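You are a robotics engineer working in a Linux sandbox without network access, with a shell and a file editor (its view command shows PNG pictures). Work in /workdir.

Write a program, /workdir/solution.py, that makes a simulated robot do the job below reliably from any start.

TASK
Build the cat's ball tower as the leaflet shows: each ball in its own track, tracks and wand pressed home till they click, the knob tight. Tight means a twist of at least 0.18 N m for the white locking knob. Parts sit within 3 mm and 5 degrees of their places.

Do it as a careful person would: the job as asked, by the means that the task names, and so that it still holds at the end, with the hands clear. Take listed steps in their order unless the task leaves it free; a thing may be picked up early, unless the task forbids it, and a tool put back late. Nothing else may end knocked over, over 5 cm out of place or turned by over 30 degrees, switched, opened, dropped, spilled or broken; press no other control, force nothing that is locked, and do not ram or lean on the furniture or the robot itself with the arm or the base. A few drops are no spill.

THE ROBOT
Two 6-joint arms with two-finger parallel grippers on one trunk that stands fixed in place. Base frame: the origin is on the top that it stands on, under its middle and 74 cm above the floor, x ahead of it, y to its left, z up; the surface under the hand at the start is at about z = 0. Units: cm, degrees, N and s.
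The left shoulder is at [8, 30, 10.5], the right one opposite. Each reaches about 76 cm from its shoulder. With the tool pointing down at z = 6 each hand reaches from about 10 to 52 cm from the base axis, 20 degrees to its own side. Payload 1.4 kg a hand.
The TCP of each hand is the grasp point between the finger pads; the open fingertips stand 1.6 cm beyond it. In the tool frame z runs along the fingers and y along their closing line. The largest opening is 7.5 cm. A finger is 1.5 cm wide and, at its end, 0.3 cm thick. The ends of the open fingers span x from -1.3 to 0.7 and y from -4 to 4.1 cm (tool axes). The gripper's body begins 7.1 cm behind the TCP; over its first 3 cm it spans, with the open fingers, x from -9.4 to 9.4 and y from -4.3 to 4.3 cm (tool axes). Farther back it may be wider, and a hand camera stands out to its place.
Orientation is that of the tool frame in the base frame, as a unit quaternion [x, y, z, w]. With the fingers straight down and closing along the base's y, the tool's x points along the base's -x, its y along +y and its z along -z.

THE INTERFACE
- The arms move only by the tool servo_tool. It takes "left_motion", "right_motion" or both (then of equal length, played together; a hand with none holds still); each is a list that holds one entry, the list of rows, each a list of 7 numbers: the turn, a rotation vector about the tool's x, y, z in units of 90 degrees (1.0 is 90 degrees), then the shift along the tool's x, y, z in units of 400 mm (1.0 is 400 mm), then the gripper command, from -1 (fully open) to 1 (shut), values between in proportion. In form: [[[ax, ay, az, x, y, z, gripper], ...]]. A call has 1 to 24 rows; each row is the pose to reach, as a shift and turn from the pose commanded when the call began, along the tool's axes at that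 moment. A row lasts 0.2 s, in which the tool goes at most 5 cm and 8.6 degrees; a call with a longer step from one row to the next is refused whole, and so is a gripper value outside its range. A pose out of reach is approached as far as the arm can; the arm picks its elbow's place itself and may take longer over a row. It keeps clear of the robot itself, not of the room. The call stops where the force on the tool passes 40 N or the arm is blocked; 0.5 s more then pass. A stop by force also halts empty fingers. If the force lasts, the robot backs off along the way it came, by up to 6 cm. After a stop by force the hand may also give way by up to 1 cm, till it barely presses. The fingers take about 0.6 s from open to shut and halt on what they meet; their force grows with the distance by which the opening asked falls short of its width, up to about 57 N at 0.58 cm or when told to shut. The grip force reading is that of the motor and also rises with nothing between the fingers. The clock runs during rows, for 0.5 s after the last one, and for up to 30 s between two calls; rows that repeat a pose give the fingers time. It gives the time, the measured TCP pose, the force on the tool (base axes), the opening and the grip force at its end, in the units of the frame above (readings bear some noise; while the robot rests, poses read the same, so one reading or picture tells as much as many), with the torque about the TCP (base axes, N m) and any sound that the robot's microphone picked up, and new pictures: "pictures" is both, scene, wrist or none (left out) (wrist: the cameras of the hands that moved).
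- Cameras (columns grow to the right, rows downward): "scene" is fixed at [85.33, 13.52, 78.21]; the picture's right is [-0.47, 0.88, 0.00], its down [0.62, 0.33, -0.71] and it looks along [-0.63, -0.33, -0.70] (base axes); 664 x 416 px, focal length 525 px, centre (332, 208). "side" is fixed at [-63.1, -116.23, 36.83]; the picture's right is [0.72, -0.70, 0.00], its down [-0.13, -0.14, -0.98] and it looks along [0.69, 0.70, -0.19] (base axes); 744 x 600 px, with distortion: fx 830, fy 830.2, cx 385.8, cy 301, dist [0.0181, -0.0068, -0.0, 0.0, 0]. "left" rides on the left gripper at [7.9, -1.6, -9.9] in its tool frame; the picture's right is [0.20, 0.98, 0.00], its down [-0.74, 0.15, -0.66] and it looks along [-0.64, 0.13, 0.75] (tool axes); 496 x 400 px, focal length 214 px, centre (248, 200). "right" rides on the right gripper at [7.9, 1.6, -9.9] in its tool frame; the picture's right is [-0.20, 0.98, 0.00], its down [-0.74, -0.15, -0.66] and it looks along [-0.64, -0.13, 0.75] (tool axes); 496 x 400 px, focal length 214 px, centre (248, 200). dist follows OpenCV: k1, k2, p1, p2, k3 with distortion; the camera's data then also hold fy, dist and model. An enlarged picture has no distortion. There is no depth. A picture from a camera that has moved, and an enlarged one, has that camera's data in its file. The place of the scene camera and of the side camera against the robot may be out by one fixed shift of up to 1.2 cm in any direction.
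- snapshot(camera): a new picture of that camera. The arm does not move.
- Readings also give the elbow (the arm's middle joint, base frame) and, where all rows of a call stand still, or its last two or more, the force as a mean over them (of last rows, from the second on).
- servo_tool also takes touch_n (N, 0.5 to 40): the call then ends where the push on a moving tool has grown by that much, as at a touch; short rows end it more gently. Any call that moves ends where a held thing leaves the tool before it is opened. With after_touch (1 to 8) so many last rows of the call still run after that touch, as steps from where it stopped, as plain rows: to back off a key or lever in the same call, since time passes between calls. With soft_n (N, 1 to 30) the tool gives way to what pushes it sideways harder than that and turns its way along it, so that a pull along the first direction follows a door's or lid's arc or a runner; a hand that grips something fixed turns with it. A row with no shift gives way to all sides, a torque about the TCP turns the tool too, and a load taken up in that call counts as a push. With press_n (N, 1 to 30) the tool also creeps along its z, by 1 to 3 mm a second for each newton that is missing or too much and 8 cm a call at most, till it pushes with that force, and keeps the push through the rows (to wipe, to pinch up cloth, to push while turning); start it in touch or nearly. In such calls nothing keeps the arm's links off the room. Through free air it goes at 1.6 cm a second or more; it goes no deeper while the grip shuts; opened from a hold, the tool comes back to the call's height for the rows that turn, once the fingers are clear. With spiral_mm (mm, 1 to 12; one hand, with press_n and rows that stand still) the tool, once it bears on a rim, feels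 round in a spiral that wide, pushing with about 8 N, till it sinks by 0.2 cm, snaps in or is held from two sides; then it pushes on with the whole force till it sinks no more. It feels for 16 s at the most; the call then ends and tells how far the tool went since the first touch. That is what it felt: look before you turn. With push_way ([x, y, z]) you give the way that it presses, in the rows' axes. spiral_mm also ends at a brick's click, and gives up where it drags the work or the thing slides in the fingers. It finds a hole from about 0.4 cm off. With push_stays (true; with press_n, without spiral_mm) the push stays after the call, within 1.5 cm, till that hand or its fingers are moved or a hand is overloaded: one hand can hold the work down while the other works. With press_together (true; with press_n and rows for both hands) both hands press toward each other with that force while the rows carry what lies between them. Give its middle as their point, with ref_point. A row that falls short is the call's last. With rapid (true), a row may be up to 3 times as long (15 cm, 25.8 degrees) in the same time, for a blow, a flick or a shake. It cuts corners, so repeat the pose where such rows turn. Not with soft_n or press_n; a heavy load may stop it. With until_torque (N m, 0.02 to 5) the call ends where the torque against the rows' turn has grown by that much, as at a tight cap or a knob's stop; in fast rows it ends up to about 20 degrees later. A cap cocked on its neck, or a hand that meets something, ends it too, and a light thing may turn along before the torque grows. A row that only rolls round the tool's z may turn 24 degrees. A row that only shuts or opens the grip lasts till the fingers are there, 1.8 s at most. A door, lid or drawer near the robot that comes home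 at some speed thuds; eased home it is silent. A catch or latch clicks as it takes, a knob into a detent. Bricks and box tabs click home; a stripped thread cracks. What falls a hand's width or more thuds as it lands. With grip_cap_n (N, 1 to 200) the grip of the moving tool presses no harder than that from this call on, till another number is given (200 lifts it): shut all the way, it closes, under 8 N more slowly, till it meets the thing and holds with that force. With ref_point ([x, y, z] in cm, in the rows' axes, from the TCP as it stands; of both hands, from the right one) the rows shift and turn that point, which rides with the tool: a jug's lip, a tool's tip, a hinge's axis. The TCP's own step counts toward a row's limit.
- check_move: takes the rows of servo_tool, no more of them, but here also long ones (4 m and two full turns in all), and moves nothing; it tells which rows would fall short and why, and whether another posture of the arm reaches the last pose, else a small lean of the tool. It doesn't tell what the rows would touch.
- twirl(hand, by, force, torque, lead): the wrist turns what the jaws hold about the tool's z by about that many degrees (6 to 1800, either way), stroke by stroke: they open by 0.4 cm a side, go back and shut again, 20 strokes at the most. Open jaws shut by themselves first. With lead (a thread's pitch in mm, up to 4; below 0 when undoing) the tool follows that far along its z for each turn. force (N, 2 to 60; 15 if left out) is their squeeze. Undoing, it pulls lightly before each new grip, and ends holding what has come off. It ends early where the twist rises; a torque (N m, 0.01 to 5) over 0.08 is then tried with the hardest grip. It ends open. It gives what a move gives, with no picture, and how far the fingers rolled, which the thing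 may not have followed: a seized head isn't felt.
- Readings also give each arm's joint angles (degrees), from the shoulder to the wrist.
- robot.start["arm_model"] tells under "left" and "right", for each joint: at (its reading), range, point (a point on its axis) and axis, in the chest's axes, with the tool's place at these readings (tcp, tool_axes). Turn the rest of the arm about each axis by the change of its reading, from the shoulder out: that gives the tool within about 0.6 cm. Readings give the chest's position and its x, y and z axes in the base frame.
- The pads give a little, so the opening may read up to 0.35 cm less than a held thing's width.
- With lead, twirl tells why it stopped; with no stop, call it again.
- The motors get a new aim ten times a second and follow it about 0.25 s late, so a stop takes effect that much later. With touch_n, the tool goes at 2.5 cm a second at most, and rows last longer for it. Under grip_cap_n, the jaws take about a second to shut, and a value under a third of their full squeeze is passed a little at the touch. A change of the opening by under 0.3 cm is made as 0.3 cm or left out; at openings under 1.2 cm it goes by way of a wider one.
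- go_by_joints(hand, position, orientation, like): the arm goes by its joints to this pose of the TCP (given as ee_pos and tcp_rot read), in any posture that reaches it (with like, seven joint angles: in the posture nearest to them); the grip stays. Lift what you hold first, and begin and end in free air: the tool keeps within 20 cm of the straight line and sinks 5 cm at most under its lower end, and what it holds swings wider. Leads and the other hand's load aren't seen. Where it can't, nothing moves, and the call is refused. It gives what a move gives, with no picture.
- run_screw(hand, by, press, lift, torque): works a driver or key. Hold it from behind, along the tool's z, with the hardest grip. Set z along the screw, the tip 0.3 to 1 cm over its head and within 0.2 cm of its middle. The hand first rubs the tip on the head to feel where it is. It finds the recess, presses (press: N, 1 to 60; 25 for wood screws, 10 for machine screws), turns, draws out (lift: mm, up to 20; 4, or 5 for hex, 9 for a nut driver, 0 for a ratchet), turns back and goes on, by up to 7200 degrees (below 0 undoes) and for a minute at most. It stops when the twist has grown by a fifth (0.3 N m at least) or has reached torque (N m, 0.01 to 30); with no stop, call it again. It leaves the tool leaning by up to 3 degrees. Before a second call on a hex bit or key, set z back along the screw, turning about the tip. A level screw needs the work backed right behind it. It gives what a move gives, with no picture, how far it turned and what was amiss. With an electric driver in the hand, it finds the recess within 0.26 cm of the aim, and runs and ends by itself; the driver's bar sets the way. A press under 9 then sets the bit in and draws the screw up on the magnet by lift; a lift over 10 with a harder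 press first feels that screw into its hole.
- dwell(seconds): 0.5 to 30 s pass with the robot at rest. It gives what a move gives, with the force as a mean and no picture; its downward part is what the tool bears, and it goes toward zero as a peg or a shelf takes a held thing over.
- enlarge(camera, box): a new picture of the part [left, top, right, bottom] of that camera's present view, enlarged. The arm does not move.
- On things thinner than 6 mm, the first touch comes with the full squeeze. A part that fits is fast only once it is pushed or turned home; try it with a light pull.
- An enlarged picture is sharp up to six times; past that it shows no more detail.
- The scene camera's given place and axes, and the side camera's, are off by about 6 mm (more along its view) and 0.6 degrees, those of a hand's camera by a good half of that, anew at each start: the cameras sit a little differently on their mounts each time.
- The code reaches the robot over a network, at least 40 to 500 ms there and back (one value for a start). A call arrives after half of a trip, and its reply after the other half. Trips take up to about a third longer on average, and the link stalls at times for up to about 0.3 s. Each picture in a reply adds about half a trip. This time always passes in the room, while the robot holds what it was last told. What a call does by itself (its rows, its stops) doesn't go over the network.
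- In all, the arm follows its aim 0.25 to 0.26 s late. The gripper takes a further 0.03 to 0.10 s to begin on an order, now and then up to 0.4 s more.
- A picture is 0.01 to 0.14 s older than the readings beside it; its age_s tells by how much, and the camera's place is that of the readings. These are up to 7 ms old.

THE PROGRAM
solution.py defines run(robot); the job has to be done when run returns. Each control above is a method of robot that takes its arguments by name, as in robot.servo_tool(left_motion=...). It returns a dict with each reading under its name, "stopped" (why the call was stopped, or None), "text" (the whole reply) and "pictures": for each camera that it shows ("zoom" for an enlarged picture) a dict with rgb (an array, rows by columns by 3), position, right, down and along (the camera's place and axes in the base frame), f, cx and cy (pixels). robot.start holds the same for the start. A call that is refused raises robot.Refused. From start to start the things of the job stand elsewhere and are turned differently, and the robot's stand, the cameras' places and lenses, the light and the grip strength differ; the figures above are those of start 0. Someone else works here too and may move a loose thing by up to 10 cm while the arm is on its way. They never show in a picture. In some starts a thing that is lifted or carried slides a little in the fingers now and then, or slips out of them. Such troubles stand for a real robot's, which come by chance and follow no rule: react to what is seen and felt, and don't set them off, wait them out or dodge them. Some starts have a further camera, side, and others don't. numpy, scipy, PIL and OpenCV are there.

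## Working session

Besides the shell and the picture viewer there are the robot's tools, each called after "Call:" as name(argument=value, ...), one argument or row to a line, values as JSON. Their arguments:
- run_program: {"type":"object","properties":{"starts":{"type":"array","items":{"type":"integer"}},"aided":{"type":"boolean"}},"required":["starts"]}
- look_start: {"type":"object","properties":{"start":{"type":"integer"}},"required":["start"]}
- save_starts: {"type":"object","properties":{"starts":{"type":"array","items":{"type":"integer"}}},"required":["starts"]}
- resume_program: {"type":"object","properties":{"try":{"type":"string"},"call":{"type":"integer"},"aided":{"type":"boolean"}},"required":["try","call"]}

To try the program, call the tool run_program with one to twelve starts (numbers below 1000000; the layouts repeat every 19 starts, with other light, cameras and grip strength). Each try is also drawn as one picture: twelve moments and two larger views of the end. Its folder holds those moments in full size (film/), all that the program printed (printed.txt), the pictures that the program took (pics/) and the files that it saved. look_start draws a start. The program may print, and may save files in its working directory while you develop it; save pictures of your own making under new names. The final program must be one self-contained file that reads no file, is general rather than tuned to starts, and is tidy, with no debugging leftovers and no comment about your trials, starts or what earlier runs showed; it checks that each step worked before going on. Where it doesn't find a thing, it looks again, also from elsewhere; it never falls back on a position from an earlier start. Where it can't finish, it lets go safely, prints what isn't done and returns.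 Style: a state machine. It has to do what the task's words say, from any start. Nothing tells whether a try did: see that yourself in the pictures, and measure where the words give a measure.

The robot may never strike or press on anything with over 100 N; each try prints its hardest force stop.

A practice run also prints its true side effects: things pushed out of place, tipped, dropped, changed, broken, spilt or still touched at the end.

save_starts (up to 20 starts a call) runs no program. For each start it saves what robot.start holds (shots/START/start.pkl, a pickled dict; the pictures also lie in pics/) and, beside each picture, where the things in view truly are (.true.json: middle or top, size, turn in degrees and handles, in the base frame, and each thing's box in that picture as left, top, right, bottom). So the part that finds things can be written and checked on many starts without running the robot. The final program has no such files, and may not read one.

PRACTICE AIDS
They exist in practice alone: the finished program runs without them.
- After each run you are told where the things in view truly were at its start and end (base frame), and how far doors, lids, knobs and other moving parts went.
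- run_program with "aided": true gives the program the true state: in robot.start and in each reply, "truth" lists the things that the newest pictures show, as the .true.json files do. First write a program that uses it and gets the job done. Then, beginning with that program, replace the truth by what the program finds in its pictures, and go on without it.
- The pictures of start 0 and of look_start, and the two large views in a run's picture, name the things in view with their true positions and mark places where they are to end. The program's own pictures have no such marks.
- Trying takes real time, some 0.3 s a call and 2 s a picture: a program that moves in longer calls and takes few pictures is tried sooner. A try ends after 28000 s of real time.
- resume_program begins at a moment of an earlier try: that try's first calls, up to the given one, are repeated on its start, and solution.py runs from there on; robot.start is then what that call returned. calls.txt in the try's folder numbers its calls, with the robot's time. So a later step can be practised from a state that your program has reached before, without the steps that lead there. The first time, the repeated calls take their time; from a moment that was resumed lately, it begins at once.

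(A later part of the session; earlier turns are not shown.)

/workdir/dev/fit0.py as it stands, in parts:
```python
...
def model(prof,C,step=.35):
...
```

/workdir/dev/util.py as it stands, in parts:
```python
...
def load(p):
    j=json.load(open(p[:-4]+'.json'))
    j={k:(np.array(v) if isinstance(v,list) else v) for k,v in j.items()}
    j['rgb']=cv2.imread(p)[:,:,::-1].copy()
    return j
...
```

View /tmp/a.png

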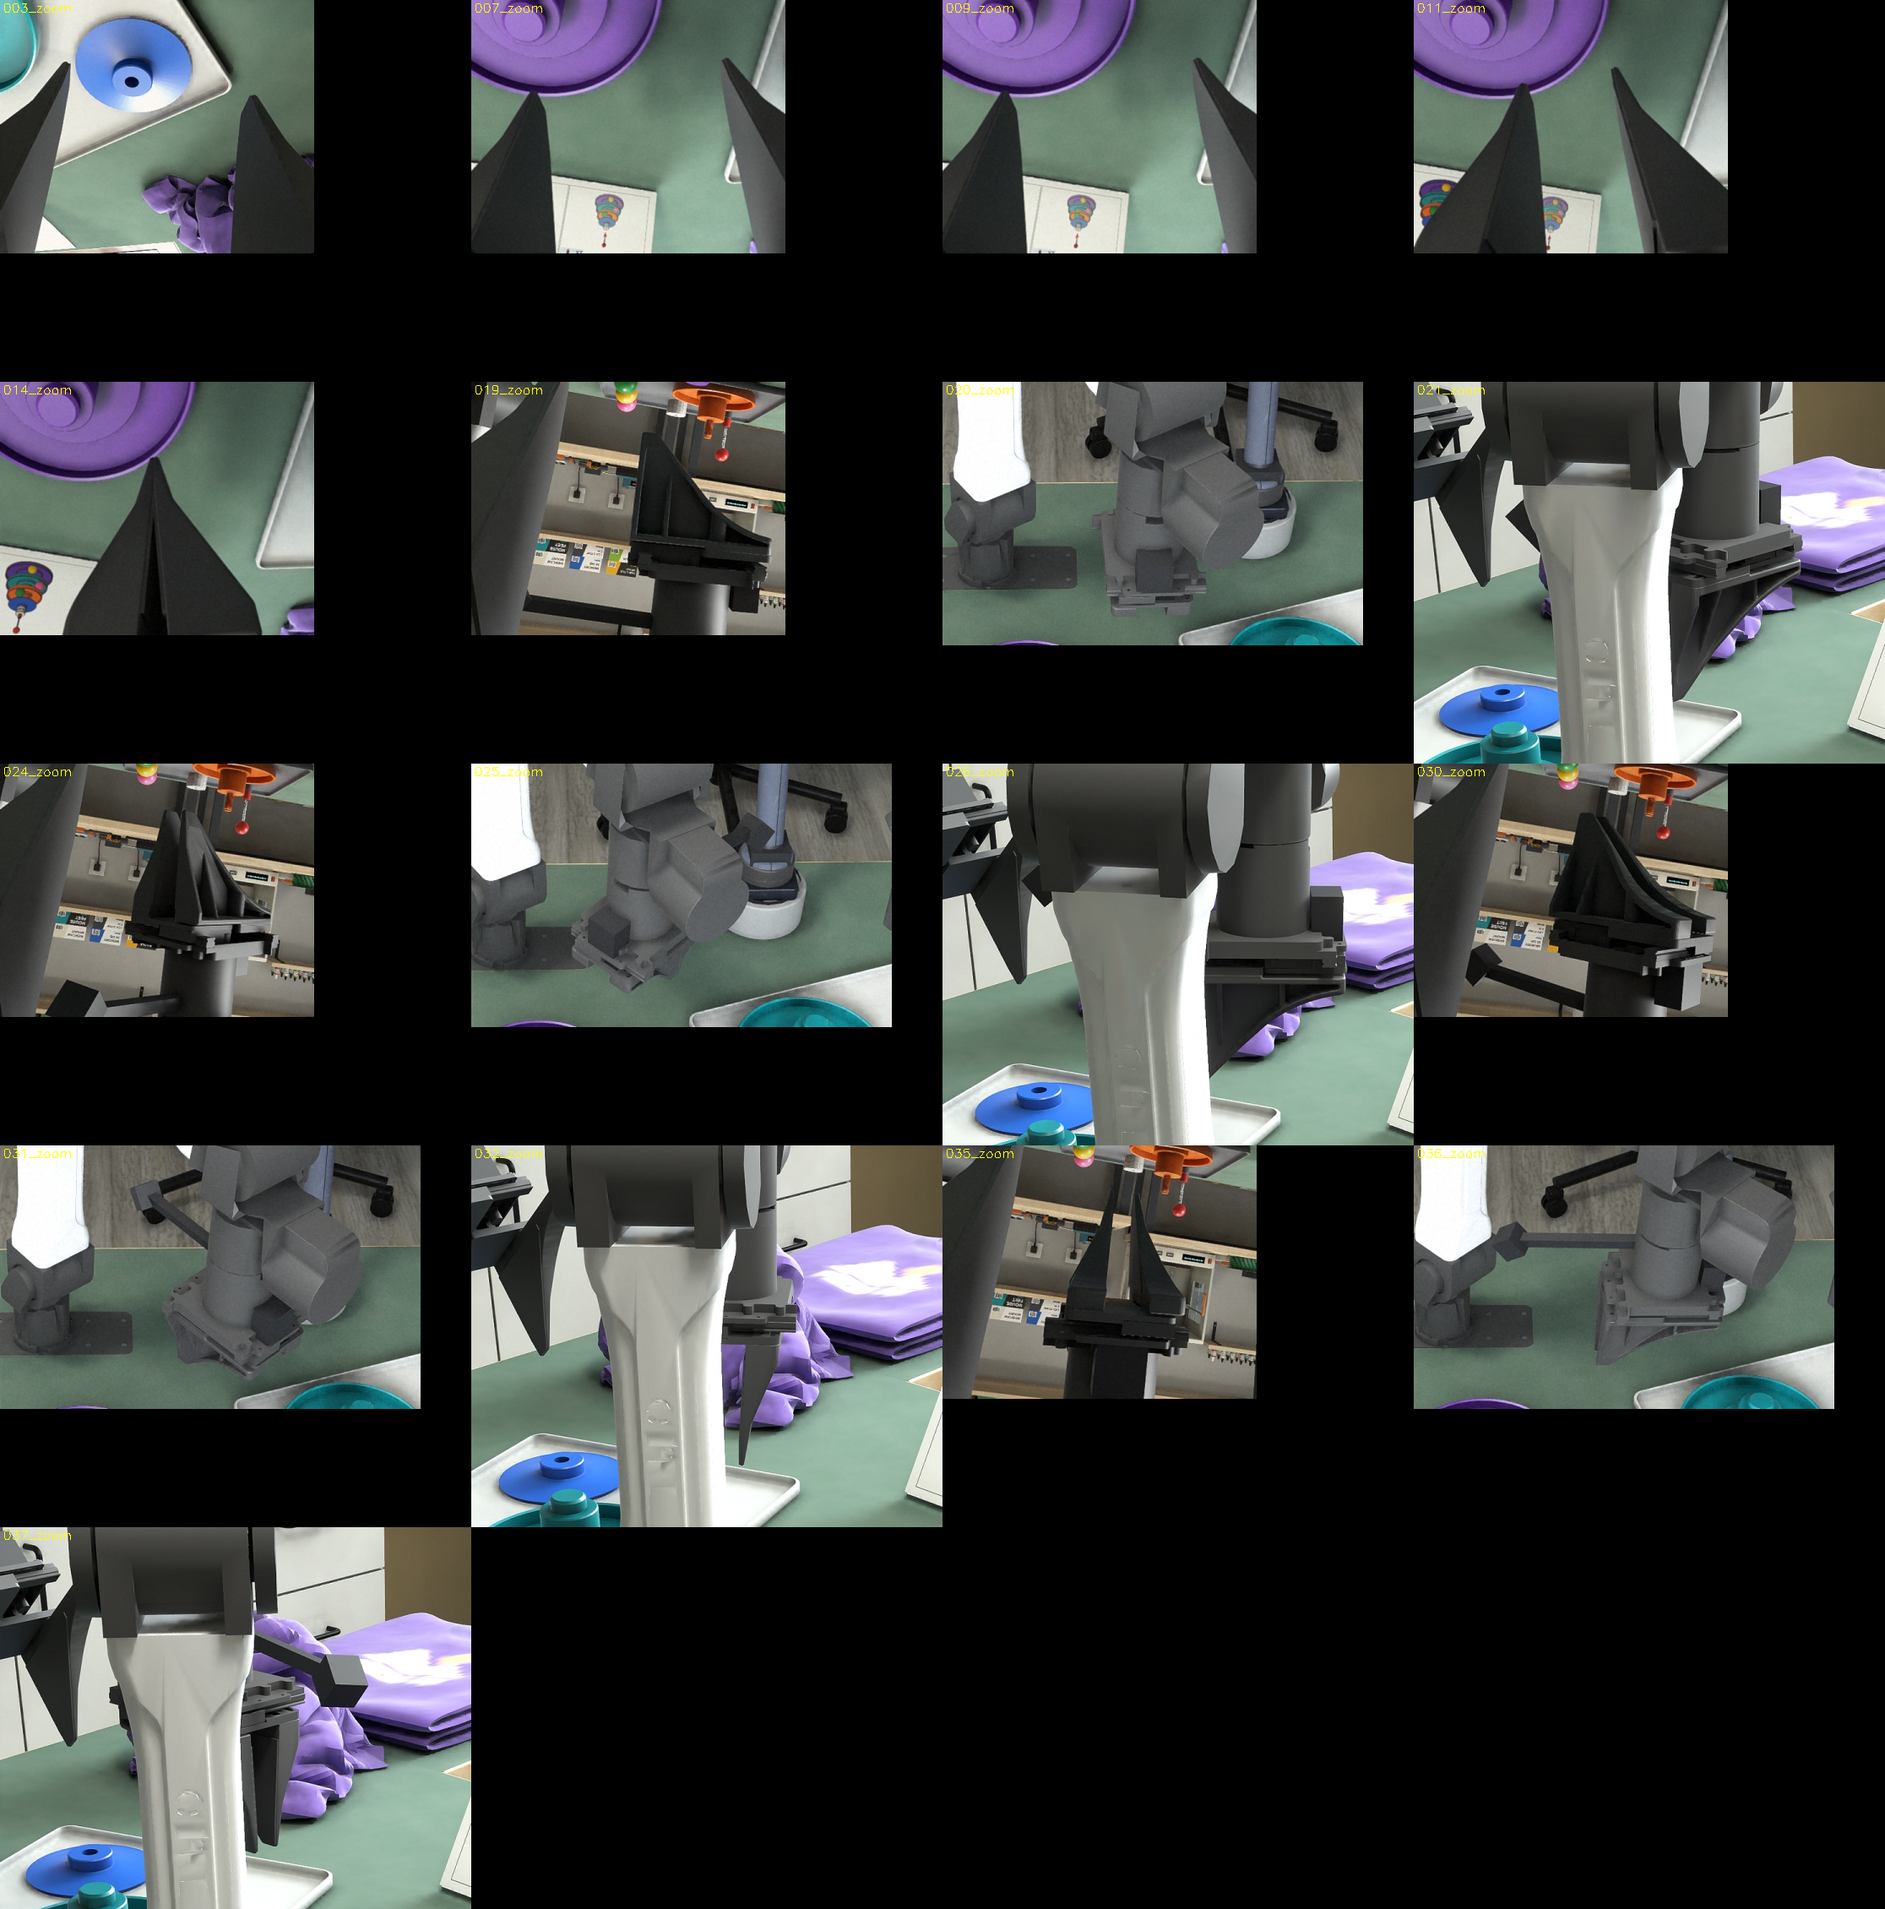

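View /tmp/b.png

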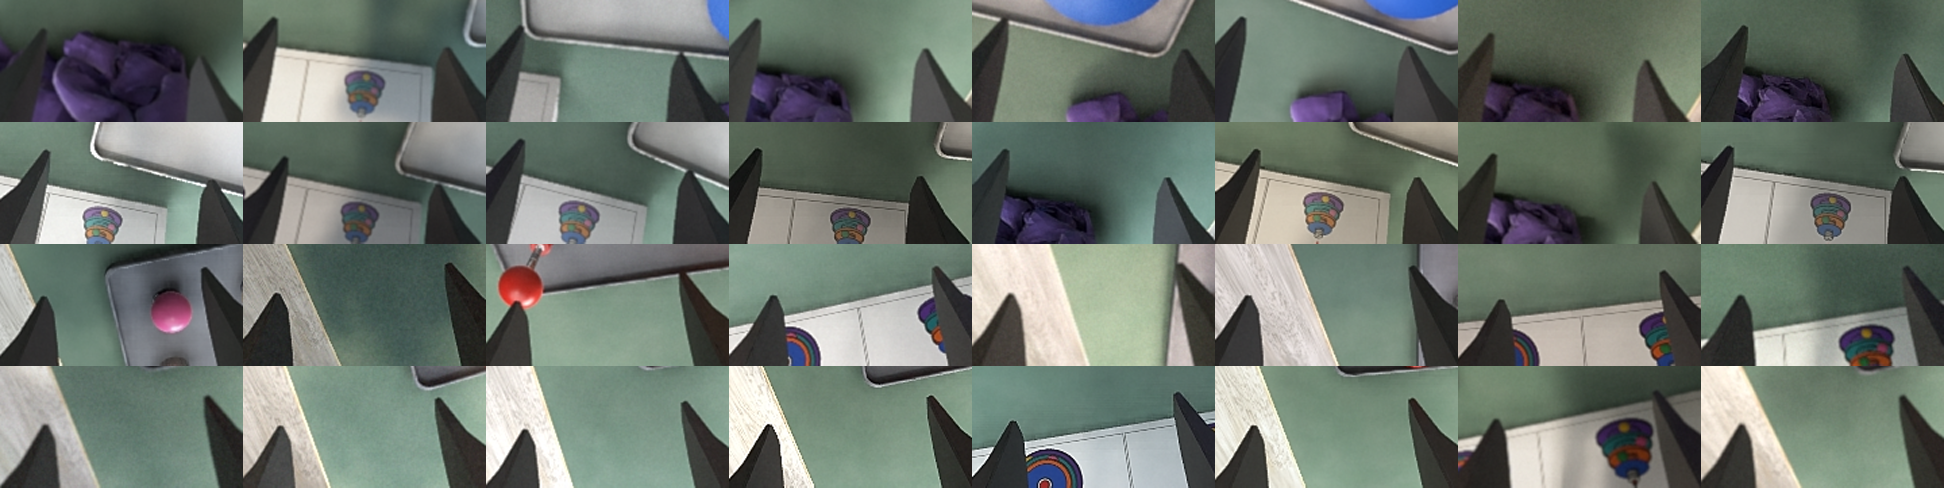

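```bash
cd /workdir/dev; cat > p1_base.py <<'EOF'
"""Builds the cat's ball tower with two soft arms and their hand cameras.

The job is a state machine (class Job, at the end). Below it lie the arm (kinematics,
friction compensation, self-calibration), the planner (which hand, how far it leans) and
the vision (colour search, then an edge fit of each part's known turned profile).
Lengths are in cm. Angles are in radians unless they are called degrees.
"""
import cv2
import numpy as np
from scipy.spatial.transform import Rotation

UP = np.array([0.0, 0.0, 1.0])
DEG = np.pi / 180
HANDS = ("left", "right")


# ---------------------------------------------------------------- geometry

def turn(vector):
    return Rotation.from_rotvec(vector).as_matrix()


def turn_of(matrix):
    return Rotation.from_matrix(matrix).as_rotvec()


def pose(rotation=None, position=(0.0, 0.0, 0.0)):
    result = np.eye(4)
    if rotation is not None:
        result[:3, :3] = rotation
    result[:3, 3] = position
    return result


def inverse(frame):
    return pose(frame[:3, :3].T, -frame[:3, :3].T @ frame[:3, 3])


def carry(frame, points):
    return np.asarray(points) @ frame[:3, :3].T + frame[:3, 3]


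def shifted(frame, shift):
    return pose(frame[:3, :3], frame[:3, 3] + shift)


def unit(vector):
    vector = np.asarray(vector, float)
    return vector / np.maximum(np.linalg.norm(vector, axis=-1, keepdims=True), 1e-9)


def swing(source, target):
    """The smallest rotation that takes one direction to another."""
    axis = np.cross(source, target)
    return turn(unit(axis) * np.arctan2(np.linalg.norm(axis), np.dot(source, target)))


def angle_between(first, second):
    return float(np.arccos(np.clip(np.dot(unit(first), unit(second)), -1, 1)))


def about(axis, angle):
    """Rotation about the x, y or z axis (0, 1 or 2)."""
    c, s = np.cos(angle), np.sin(angle)
    i, j = (axis + 1) % 3, (axis + 2) % 3
    result = np.eye(3)
    result[i, i], result[i, j], result[j, i], result[j, j] = c, -s, s, c
    return result


FINGERS_DOWN = np.diag([-1.0, 1.0, -1.0])


def attitude(heading, lean):
    """Fingers down, their tips leaning towards the heading, their closing line level."""
    return about(2, heading) @ about(1, -lean) @ FINGERS_DOWN


# ---------------------------------------------------------------- kinematics

class Linkage:
    """Closed-form kinematics. Joints: yaw, shoulder, elbow, wrist pitch, side tilt, roll."""

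    def __init__(self, model, chest):
        at, limits = np.radians(model["at"]), np.radians(model["range"])
        points, axes = np.array(model["point"]) + chest, np.array(model["axis"])
        self.base = points[0, :2]
        self.shoulder_out = np.linalg.norm(points[1, :2] - self.base)
        self.shoulder_up = points[1, 2]
        self.upper = np.linalg.norm(points[3] - points[1])
        self.fore = np.linalg.norm(points[4] - points[3])
        self.crook = at[1] + at[3] - np.arccos((points[4, 2] - points[3, 2]) / self.fore)
        centre = points[6] + axes[6] * np.dot(points[5] - points[6], axes[6])
        self.drop = np.linalg.norm(centre - points[4])
        self.tool = np.array(model["tool_axes"]) @ (np.array(model["tcp"]) + chest - centre)
        side = (limits[5, 1] - limits[5, 0]) / 2
        self.low = np.array([-140 * DEG, limits[1, 0], self.crook, limits[4, 0], -side, limits[6, 0]])
        self.high = np.array([140 * DEG, limits[1, 1], limits[3, 1], limits[4, 1], side, limits[6, 1]])

    def chain(self, q):
        """Shoulder, elbow, wrist and wrist centre, and the tool's pose."""
        out = np.array([np.cos(q[0]), np.sin(q[0]), 0.0])
        points = [np.r_[self.base, self.shoulder_up] + self.shoulder_out * out]
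        slopes = (q[1], q[1] + q[2] - self.crook, q[1] + q[2] + q[3])
        for length, slope in zip((self.upper, self.fore, self.drop), slopes):
            points.append(points[-1] + length * (np.sin(slope) * out + np.cos(slope) * UP))
        rotation = (about(2, q[0]) @ about(1, slopes[2] - np.pi) @ about(0, q[4])
                    @ FINGERS_DOWN @ about(2, q[5]))
        return np.array(points), pose(rotation, points[-1] + rotation @ self.tool)

    def forward(self, q):
        return self.chain(q)[1]

    def solve(self, frame):
        """Joints for a tool pose. Beyond the reach the elbow comes out below its limit."""
        centre = frame[:3, 3] - frame[:3, :3] @ self.tool
        offset = centre[:2] - self.base
        yaw = np.arctan2(offset[1], offset[0])
        local = about(2, -yaw) @ frame[:3, :3] @ FINGERS_DOWN
        pitch = np.arctan2(local[0, 2], local[2, 2])
        side = -np.arcsin(np.clip(local[1, 2], -1, 1))
        roll = -np.arctan2(local[1, 0], local[1, 1])
        out = np.hypot(*offset) + self.drop * np.sin(pitch) - self.shoulder_out
        up = centre[2] + self.drop * np.cos(pitch) - self.shoulder_up
        cosine = (out ** 2 + up ** 2 - self.upper ** 2 - self.fore ** 2) / (2 * self.upper * self.fore)
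        bend = np.arccos(max(cosine, -1)) if cosine <= 1 else -np.sqrt(cosine - 1)
        shoulder = np.arctan2(out, up) - np.arctan2(self.fore * np.sin(bend), self.upper + self.fore * np.cos(bend))
        elbow = bend + self.crook
        return np.array([yaw, shoulder, elbow, np.pi + pitch - shoulder - elbow, side, roll])

    def slack(self, q):
        """Distance from the nearest joint limit; a nearly straight elbow counts as one."""
        return min(np.min(q - self.low), np.min(self.high - q), (q[2] - self.crook - 14 * DEG) / 2)

    def jacobian(self, q):
        """Shift and turn of the tool (base axes) for each joint."""
        points, frame = self.chain(q)
        across = np.array([-np.sin(q[0]), np.cos(q[0]), 0.0])
        side = np.cross(across, unit(points[2] - points[3]))
        axes = np.array([UP, across, across, across, side, frame[:3, 2]])
        pivots = np.array([np.r_[self.base, 0.0], *points, points[3]])
        return np.vstack([np.cross(axes, frame[:3, 3] - pivots).T, axes.T])

    def heading(self, position):
        return np.arctan2(position[1] - self.base[1], position[0] - self.base[0])

    def radius(self, position):
        return np.hypot(position[1] - self.base[1], position[0] - self.base[0])

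    def aimed(self, position, lean, twist=0.0):
        """A tool pose that leans away from the arm's base, twisted about the vertical."""
        return pose(attitude(self.heading(position) + twist, lean), position)
EOF
cat > feas.py <<'EOF'
exec(open('p1_base.py').read())
import pickle,json
np.set_printoptions(precision=2,suppress=True,linewidth=160)
for i in(0,1):
  s=pickle.load(open(f'../shots/{i}/start.pkl','rb'))
  K={h:Linkage(s['arm_model'][h],s['chest position']) for h in HANDS}
  for h in HANDS:
    k=K[h];T=pose(Rotation.from_quat(s[h+'_tcp_rot']).as_matrix(),s[h+'_ee_pos']); q=k.solve(T)
    print(np.degrees(q),s[h+'_joint angles'],abs(k.forward(q)-T).max(),k.upper,k.fore,k.crook/DEG,k.drop,k.tool)
q=np.array([.3,.2,1.5,1,.4,.7]);print(k.solve(k.forward(q)))
J=k.jacobian(q);print(max(abs(np.r_[(k.forward(q+1e-5*e)-k.forward(q))[:3,3],turn_of(k.forward(q+1e-5*e)[:3,:3]@k.forward(q)[:3,:3].T)]/1e-5-J[:,i]).max() for i,e in enumerate(np.eye(6))))
def ok(k,xy,z,a,psi=0):
    T=k.aimed(np.r_[xy,z],a*DEG,psi*DEG); q=k.solve(T); pts,_=k.chain(q); cam=carry(T,[7.9,0,-9.9])
    t=np.linspace(0,1,12)[:,None]; seg=np.vstack([pts[0]+t*(pts[1]-pts[0]),np.r_[k.base,0]+t*[0,0,10]])
    return k.slack(q)>3*DEG and np.linalg.norm(seg-cam,axis=1).min()>8 and cam[2]>5
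def rng(v): return f'{min(v)}-{max(v)}' if v else '-'
for i in range(19):
    t={x['name'].split()[0]:np.array(x['centre'][:2]) for x in json.load(open(f'../shots/{i}/pics/000_scene.true.json'))['things'] if any(w in x['name'] for w in('track foot','track ball','cover','teal track','orange track','knob','wand'))}
    f=t['purple']; out=[]
    for n,zp,z1,z2 in(('teal',3.8,8.3,11.5),('orange',3.8,12.9,16),('blue',2.9,16.6,21),('white',2.4,17.8,20.5),('red',8.5,25.2,28.5)):
        o=n[:3]
        for h in HANDS:
            k=K[h]; A=[a for a in range(0,70,2) if all(any(ok(k,p,za,a,ps) and ok(k,p,zb,a,ps) for ps in(0,30,-30,60,-60)) for p,za,zb in((t[n],zp,zp+6),(f,z1,z2)))]
            o+=f' {h[0]}:{rng(A):6s}'
        out.append(o)
    o=''
    for h in HANDS:
        for w in (60,30):
            A=[a for a in range(0,60,2) if all(ok(K[h],f,z,a,ps) for z in(17.6,19.5) for ps in np.linspace(-w,w,7))]; o+=f' {h[0]}{w}:{rng(A):6s}'
    print(f'{i:2d}','|'.join(out),'orbit',o)
EOF
python3 feas.py
```

```text
[-0.49 25.05 77.31 77.97 -0.92 -0.94] [0.5, 25.1, 0.0, 77.3, 78.0, 89.1, 0.9] 5.329070518200751e-15 26.403918269832605 25.21899680796205 13.774190914659219 7.405726927977837 [ 4.4   0.01 16.63]
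[-78.68  18.1   85.27  77.65  -0.37 -77.42] [-78.7, 18.0, 0.0, 85.2, 77.7, 90.4, -77.5] 1.4210854715202004e-14 26.405762628638467 25.23121479437721 13.746879639619072 7.392859279027731 [ 4.41  0.01 16.63]
[-0.6  25.01 76.96 78.72 -0.7  -0.82] [0.6, 25.1, 0.0, 76.9, 78.8, 89.3, 0.8] 2.1316282072803006e-14 26.404084911240535 25.224454404406853 13.7601809737104 7.393744331814394 [ 4.4   0.01 16.63]
[ 0.57 25.81 73.73 81.37  1.04  0.33] [0.6, 25.9, 0.0, 73.7, 81.4, 89.0, 0.3] 7.105427357601002e-15 26.405773989792465 25.2279091484015 13.749815484754283 7.396535056154973 [ 4.4   0.01 16.63]
[0.3 0.2 1.5 1.  0.4 0.7]
0.00017441552618180367
 0 tea l:34-44  r:0-44  |ora l:-      r:0-44  |blu l:-      r:14-40 |whi l:-      r:12-38 |red l:-      r:32-66  orbit  l60:-      l30:48-58  r60:-      r30:12-54 
 1 tea l:0-44   r:-     |ora l:12-44  r:20-44 |blu l:12-40  r:-     |whi l:32-38  r:28-38 |red l:48-66  r:42-66  orbit  l60:16-58  l30:10-58  r60:42-58  r30:28-58 
 2 tea l:0-44   r:-     |ora l:36-44  r:16-44 |blu l:14-40  r:-     |whi l:-      r:22-38 |red l:-      r:38-66  orbit  l60:18-58  l30:12-58  r60:36-58  r30:24-58 
 3 tea l:30-44  r:0-44  |ora l:-      r:0-44  |blu l:-      r:26-40 |whi l:-      r:12-38 |red l:-      r:34-66  orbit  l60:-      l30:44-58  r60:-      r30:12-54 
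 4 tea l:8-44   r:28-44 |ora l:-      r:6-44  |blu l:22-40  r:-     |whi l:-      r:14-38 |red l:-      r:30-66  orbit  l60:34-58  l30:22-58  r60:20-58  r30:14-58 
 5 tea l:0-44   r:36-44 |ora l:-      r:2-44  |blu l:18-40  r:-     |whi l:-      r:12-38 |red l:-      r:28-66  orbit  l60:26-58  l30:16-58  r60:18-58  r30:10-58 
 6 tea l:-      r:0-44  |ora l:-      r:0-44  |blu l:-      r:16-40 |whi l:-      r:14-38 |red l:-      r:36-66  orbit  l60:-      l30:-      r60:-      r30:14-48 
 7 tea l:40-44  r:0-44  |ora l:-      r:0-44  |blu l:-      r:22-40 |whi l:-      r:12-38 |red l:-      r:30-66  orbit  l60:-      l30:56-58  r60:20-52  r30:10-58 
 8 tea l:0-44   r:-     |ora l:14-44  r:20-44 |blu l:12-40  r:-     |whi l:34-38  r:28-38 |red l:50-66  r:42-66  orbit  l60:16-58  l30:10-58  r60:42-58  r30:28-58 
 9 tea l:0-44   r:-     |ora l:10-44  r:28-44 |blu l:12-40  r:-     |whi l:32-38  r:36-38 |red l:46-66  r:48-66  orbit  l60:20-50  l30:10-58  r60:56-58  r30:38-58 
10 tea l:0-44   r:-     |ora l:10-44  r:32-44 |blu l:12-40  r:-     |whi l:30-38  r:38-38 |red l:46-66  r:52-66  orbit  l60:16-58  l30:10-58  r60:-      r30:40-58 
11 tea l:0-44   r:-     |ora l:14-44  r:24-44 |blu l:12-40  r:-     |whi l:32-38  r:30-38 |red l:48-66  r:44-66  orbit  l60:16-58  l30:10-58  r60:46-58  r30:32-58 
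12 tea l:36-44  r:0-44  |ora l:-      r:0-44  |blu l:-      r:16-40 |whi l:-      r:14-38 |red l:-      r:34-66  orbit  l60:-      l30:50-58  r60:-      r30:12-52 
13 tea l:0-44   r:-     |ora l:16-44  r:26-44 |blu l:12-40  r:-     |whi l:34-38  r:32-38 |red l:52-66  r:46-66  orbit  l60:18-58  l30:10-58  r60:50-58  r30:34-58 
14 tea l:38-44  r:0-44  |ora l:-      r:0-44  |blu l:-      r:16-40 |whi l:-      r:10-38 |red l:-      r:30-66  orbit  l60:-      l30:52-58  r60:18-58  r30:10-58 
15 tea l:0-44   r:-     |ora l:12-44  r:32-44 |blu l:12-40  r:-     |whi l:30-38  r:38-38 |red l:48-66  r:52-66  orbit  l60:16-58  l30:10-58  r60:-      r30:42-58 
16 tea l:30-44  r:0-44  |ora l:-      r:0-44  |blu l:-      r:24-40 |whi l:-      r:12-38 |red l:-      r:32-66  orbit  l60:-      l30:46-58  r60:-      r30:12-54 
17 tea l:-      r:0-44  |ora l:-      r:0-44  |blu l:-      r:18-40 |whi l:-      r:12-38 |red l:-      r:30-66  orbit  l60:-      l30:-      r60:18-58  r30:10-58 
18 tea l:38-44  r:0-44  |ora l:-      r:0-44  |blu l:-      r:18-40 |whi l:-      r:10-38 |red l:-      r:30-66  orbit  l60:-      l30:52-58  r60:16-58  r30:10-58 
```

```bash
cd /workdir; ls; ls dev runs; cat dev/p1_base.py
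```

```text
dev
mont.py
pics
runs
shots
solution.py
start0
dev:
ba0.py
ba1.py
ba2.py
cal.py
e1.py
e2.py
e3.py
feas.py
fit0.py
fr.py
geo.py
lib0.py
p1_base.py
util.py
views.pkl
views2.pkl

runs:
002_start18
003_start18
004_start18
004_start37
005_start7
"""Builds the cat's ball tower with two soft arms and their hand cameras.

The job is a state machine (class Job, at the end). Below it lie the arm (kinematics,
friction compensation, self-calibration), the planner (which hand, how far it leans) and
the vision (colour search, then an edge fit of each part's known turned profile).
Lengths are in cm. Angles are in radians unless they are called degrees.
"""
import cv2
import numpy as np
from scipy.spatial.transform import Rotation

UP = np.array([0.0, 0.0, 1.0])
DEG = np.pi / 180
HANDS = ("left", "right")


# ---------------------------------------------------------------- geometry

def turn(vector):
    return Rotation.from_rotvec(vector).as_matrix()


def turn_of(matrix):
    return Rotation.from_matrix(matrix).as_rotvec()


def pose(rotation=None, position=(0.0, 0.0, 0.0)):
    result = np.eye(4)
    if rotation is not None:
        result[:3, :3] = rotation
    result[:3, 3] = position
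    return result


def inverse(frame):
    return pose(frame[:3, :3].T, -frame[:3, :3].T @ frame[:3, 3])


def carry(frame, points):
    return np.asarray(points) @ frame[:3, :3].T + frame[:3, 3]


def shifted(frame, shift):
    return pose(frame[:3, :3], frame[:3, 3] + shift)


def unit(vector):
    vector = np.asarray(vector, float)
    return vector / np.maximum(np.linalg.norm(vector, axis=-1, keepdims=True), 1e-9)


def swing(source, target):
    """The smallest rotation that takes one direction to another."""
    axis = np.cross(source, target)
    return turn(unit(axis) * np.arctan2(np.linalg.norm(axis), np.dot(source, target)))


def angle_between(first, second):
    return float(np.arccos(np.clip(np.dot(unit(first), unit(second)), -1, 1)))


def about(axis, angle):
    """Rotation about the x, y or z axis (0, 1 or 2)."""
    c, s = np.cos(angle), np.sin(angle)
    i, j = (axis + 1) % 3, (axis + 2) % 3
    result = np.eye(3)
    result[i, i], result[i, j], result[j, i], result[j, j] = c, -s, s, c
    return result


FINGERS_DOWN = np.diag([-1.0, 1.0, -1.0])


def attitude(heading, lean):
    """Fingers down, their tips leaning towards the heading, their closing line level."""
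    return about(2, heading) @ about(1, -lean) @ FINGERS_DOWN


# ---------------------------------------------------------------- kinematics

class Linkage:
    """Closed-form kinematics. Joints: yaw, shoulder, elbow, wrist pitch, side tilt, roll."""

    def __init__(self, model, chest):
        at, limits = np.radians(model["at"]), np.radians(model["range"])
        points, axes = np.array(model["point"]) + chest, np.array(model["axis"])
        self.base = points[0, :2]
        self.shoulder_out = np.linalg.norm(points[1, :2] - self.base)
        self.shoulder_up = points[1, 2]
        self.upper = np.linalg.norm(points[3] - points[1])
        self.fore = np.linalg.norm(points[4] - points[3])
        self.crook = at[1] + at[3] - np.arccos((points[4, 2] - points[3, 2]) / self.fore)
        centre = points[6] + axes[6] * np.dot(points[5] - points[6], axes[6])
        self.drop = np.linalg.norm(centre - points[4])
        self.tool = np.array(model["tool_axes"]) @ (np.array(model["tcp"]) + chest - centre)
        side = (limits[5, 1] - limits[5, 0]) / 2
        self.low = np.array([-140 * DEG, limits[1, 0], self.crook, limits[4, 0], -side, limits[6, 0]])
        self.high = np.array([140 * DEG, limits[1, 1], limits[3, 1], limits[4, 1], side, limits[6, 1]])

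    def chain(self, q):
        """Shoulder, elbow, wrist and wrist centre, and the tool's pose."""
        out = np.array([np.cos(q[0]), np.sin(q[0]), 0.0])
        points = [np.r_[self.base, self.shoulder_up] + self.shoulder_out * out]
        slopes = (q[1], q[1] + q[2] - self.crook, q[1] + q[2] + q[3])
        for length, slope in zip((self.upper, self.fore, self.drop), slopes):
            points.append(points[-1] + length * (np.sin(slope) * out + np.cos(slope) * UP))
        rotation = (about(2, q[0]) @ about(1, slopes[2] - np.pi) @ about(0, q[4])
                    @ FINGERS_DOWN @ about(2, q[5]))
        return np.array(points), pose(rotation, points[-1] + rotation @ self.tool)

    def forward(self, q):
        return self.chain(q)[1]

    def solve(self, frame):
        """Joints for a tool pose. Beyond the reach the elbow comes out below its limit."""
        centre = frame[:3, 3] - frame[:3, :3] @ self.tool
        offset = centre[:2] - self.base
        yaw = np.arctan2(offset[1], offset[0])
        local = about(2, -yaw) @ frame[:3, :3] @ FINGERS_DOWN
        pitch = np.arctan2(local[0, 2], local[2, 2])
        side = -np.arcsin(np.clip(local[1, 2], -1, 1))
        roll = -np.arctan2(local[1, 0], local[1, 1])
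        out = np.hypot(*offset) + self.drop * np.sin(pitch) - self.shoulder_out
        up = centre[2] + self.drop * np.cos(pitch) - self.shoulder_up
        cosine = (out ** 2 + up ** 2 - self.upper ** 2 - self.fore ** 2) / (2 * self.upper * self.fore)
        bend = np.arccos(max(cosine, -1)) if cosine <= 1 else -np.sqrt(cosine - 1)
        shoulder = np.arctan2(out, up) - np.arctan2(self.fore * np.sin(bend), self.upper + self.fore * np.cos(bend))
        elbow = bend + self.crook
        return np.array([yaw, shoulder, elbow, np.pi + pitch - shoulder - elbow, side, roll])

    def slack(self, q):
        """Distance from the nearest joint limit; a nearly straight elbow counts as one."""
        return min(np.min(q - self.low), np.min(self.high - q), (q[2] - self.crook - 14 * DEG) / 2)

    def jacobian(self, q):
        """Shift and turn of the tool (base axes) for each joint."""
        points, frame = self.chain(q)
        across = np.array([-np.sin(q[0]), np.cos(q[0]), 0.0])
        side = np.cross(across, unit(points[2] - points[3]))
        axes = np.array([UP, across, across, across, side, frame[:3, 2]])
        pivots = np.array([np.r_[self.base, 0.0], *points, points[3]])
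        return np.vstack([np.cross(axes, frame[:3, 3] - pivots).T, axes.T])

    def heading(self, position):
        return np.arctan2(position[1] - self.base[1], position[0] - self.base[0])

    def radius(self, position):
        return np.hypot(position[1] - self.base[1], position[0] - self.base[0])

    def aimed(self, position, lean, twist=0.0):
        """A tool pose that leans away from the arm's base, twisted about the vertical."""
        return pose(attitude(self.heading(position) + twist, lean), position)
```

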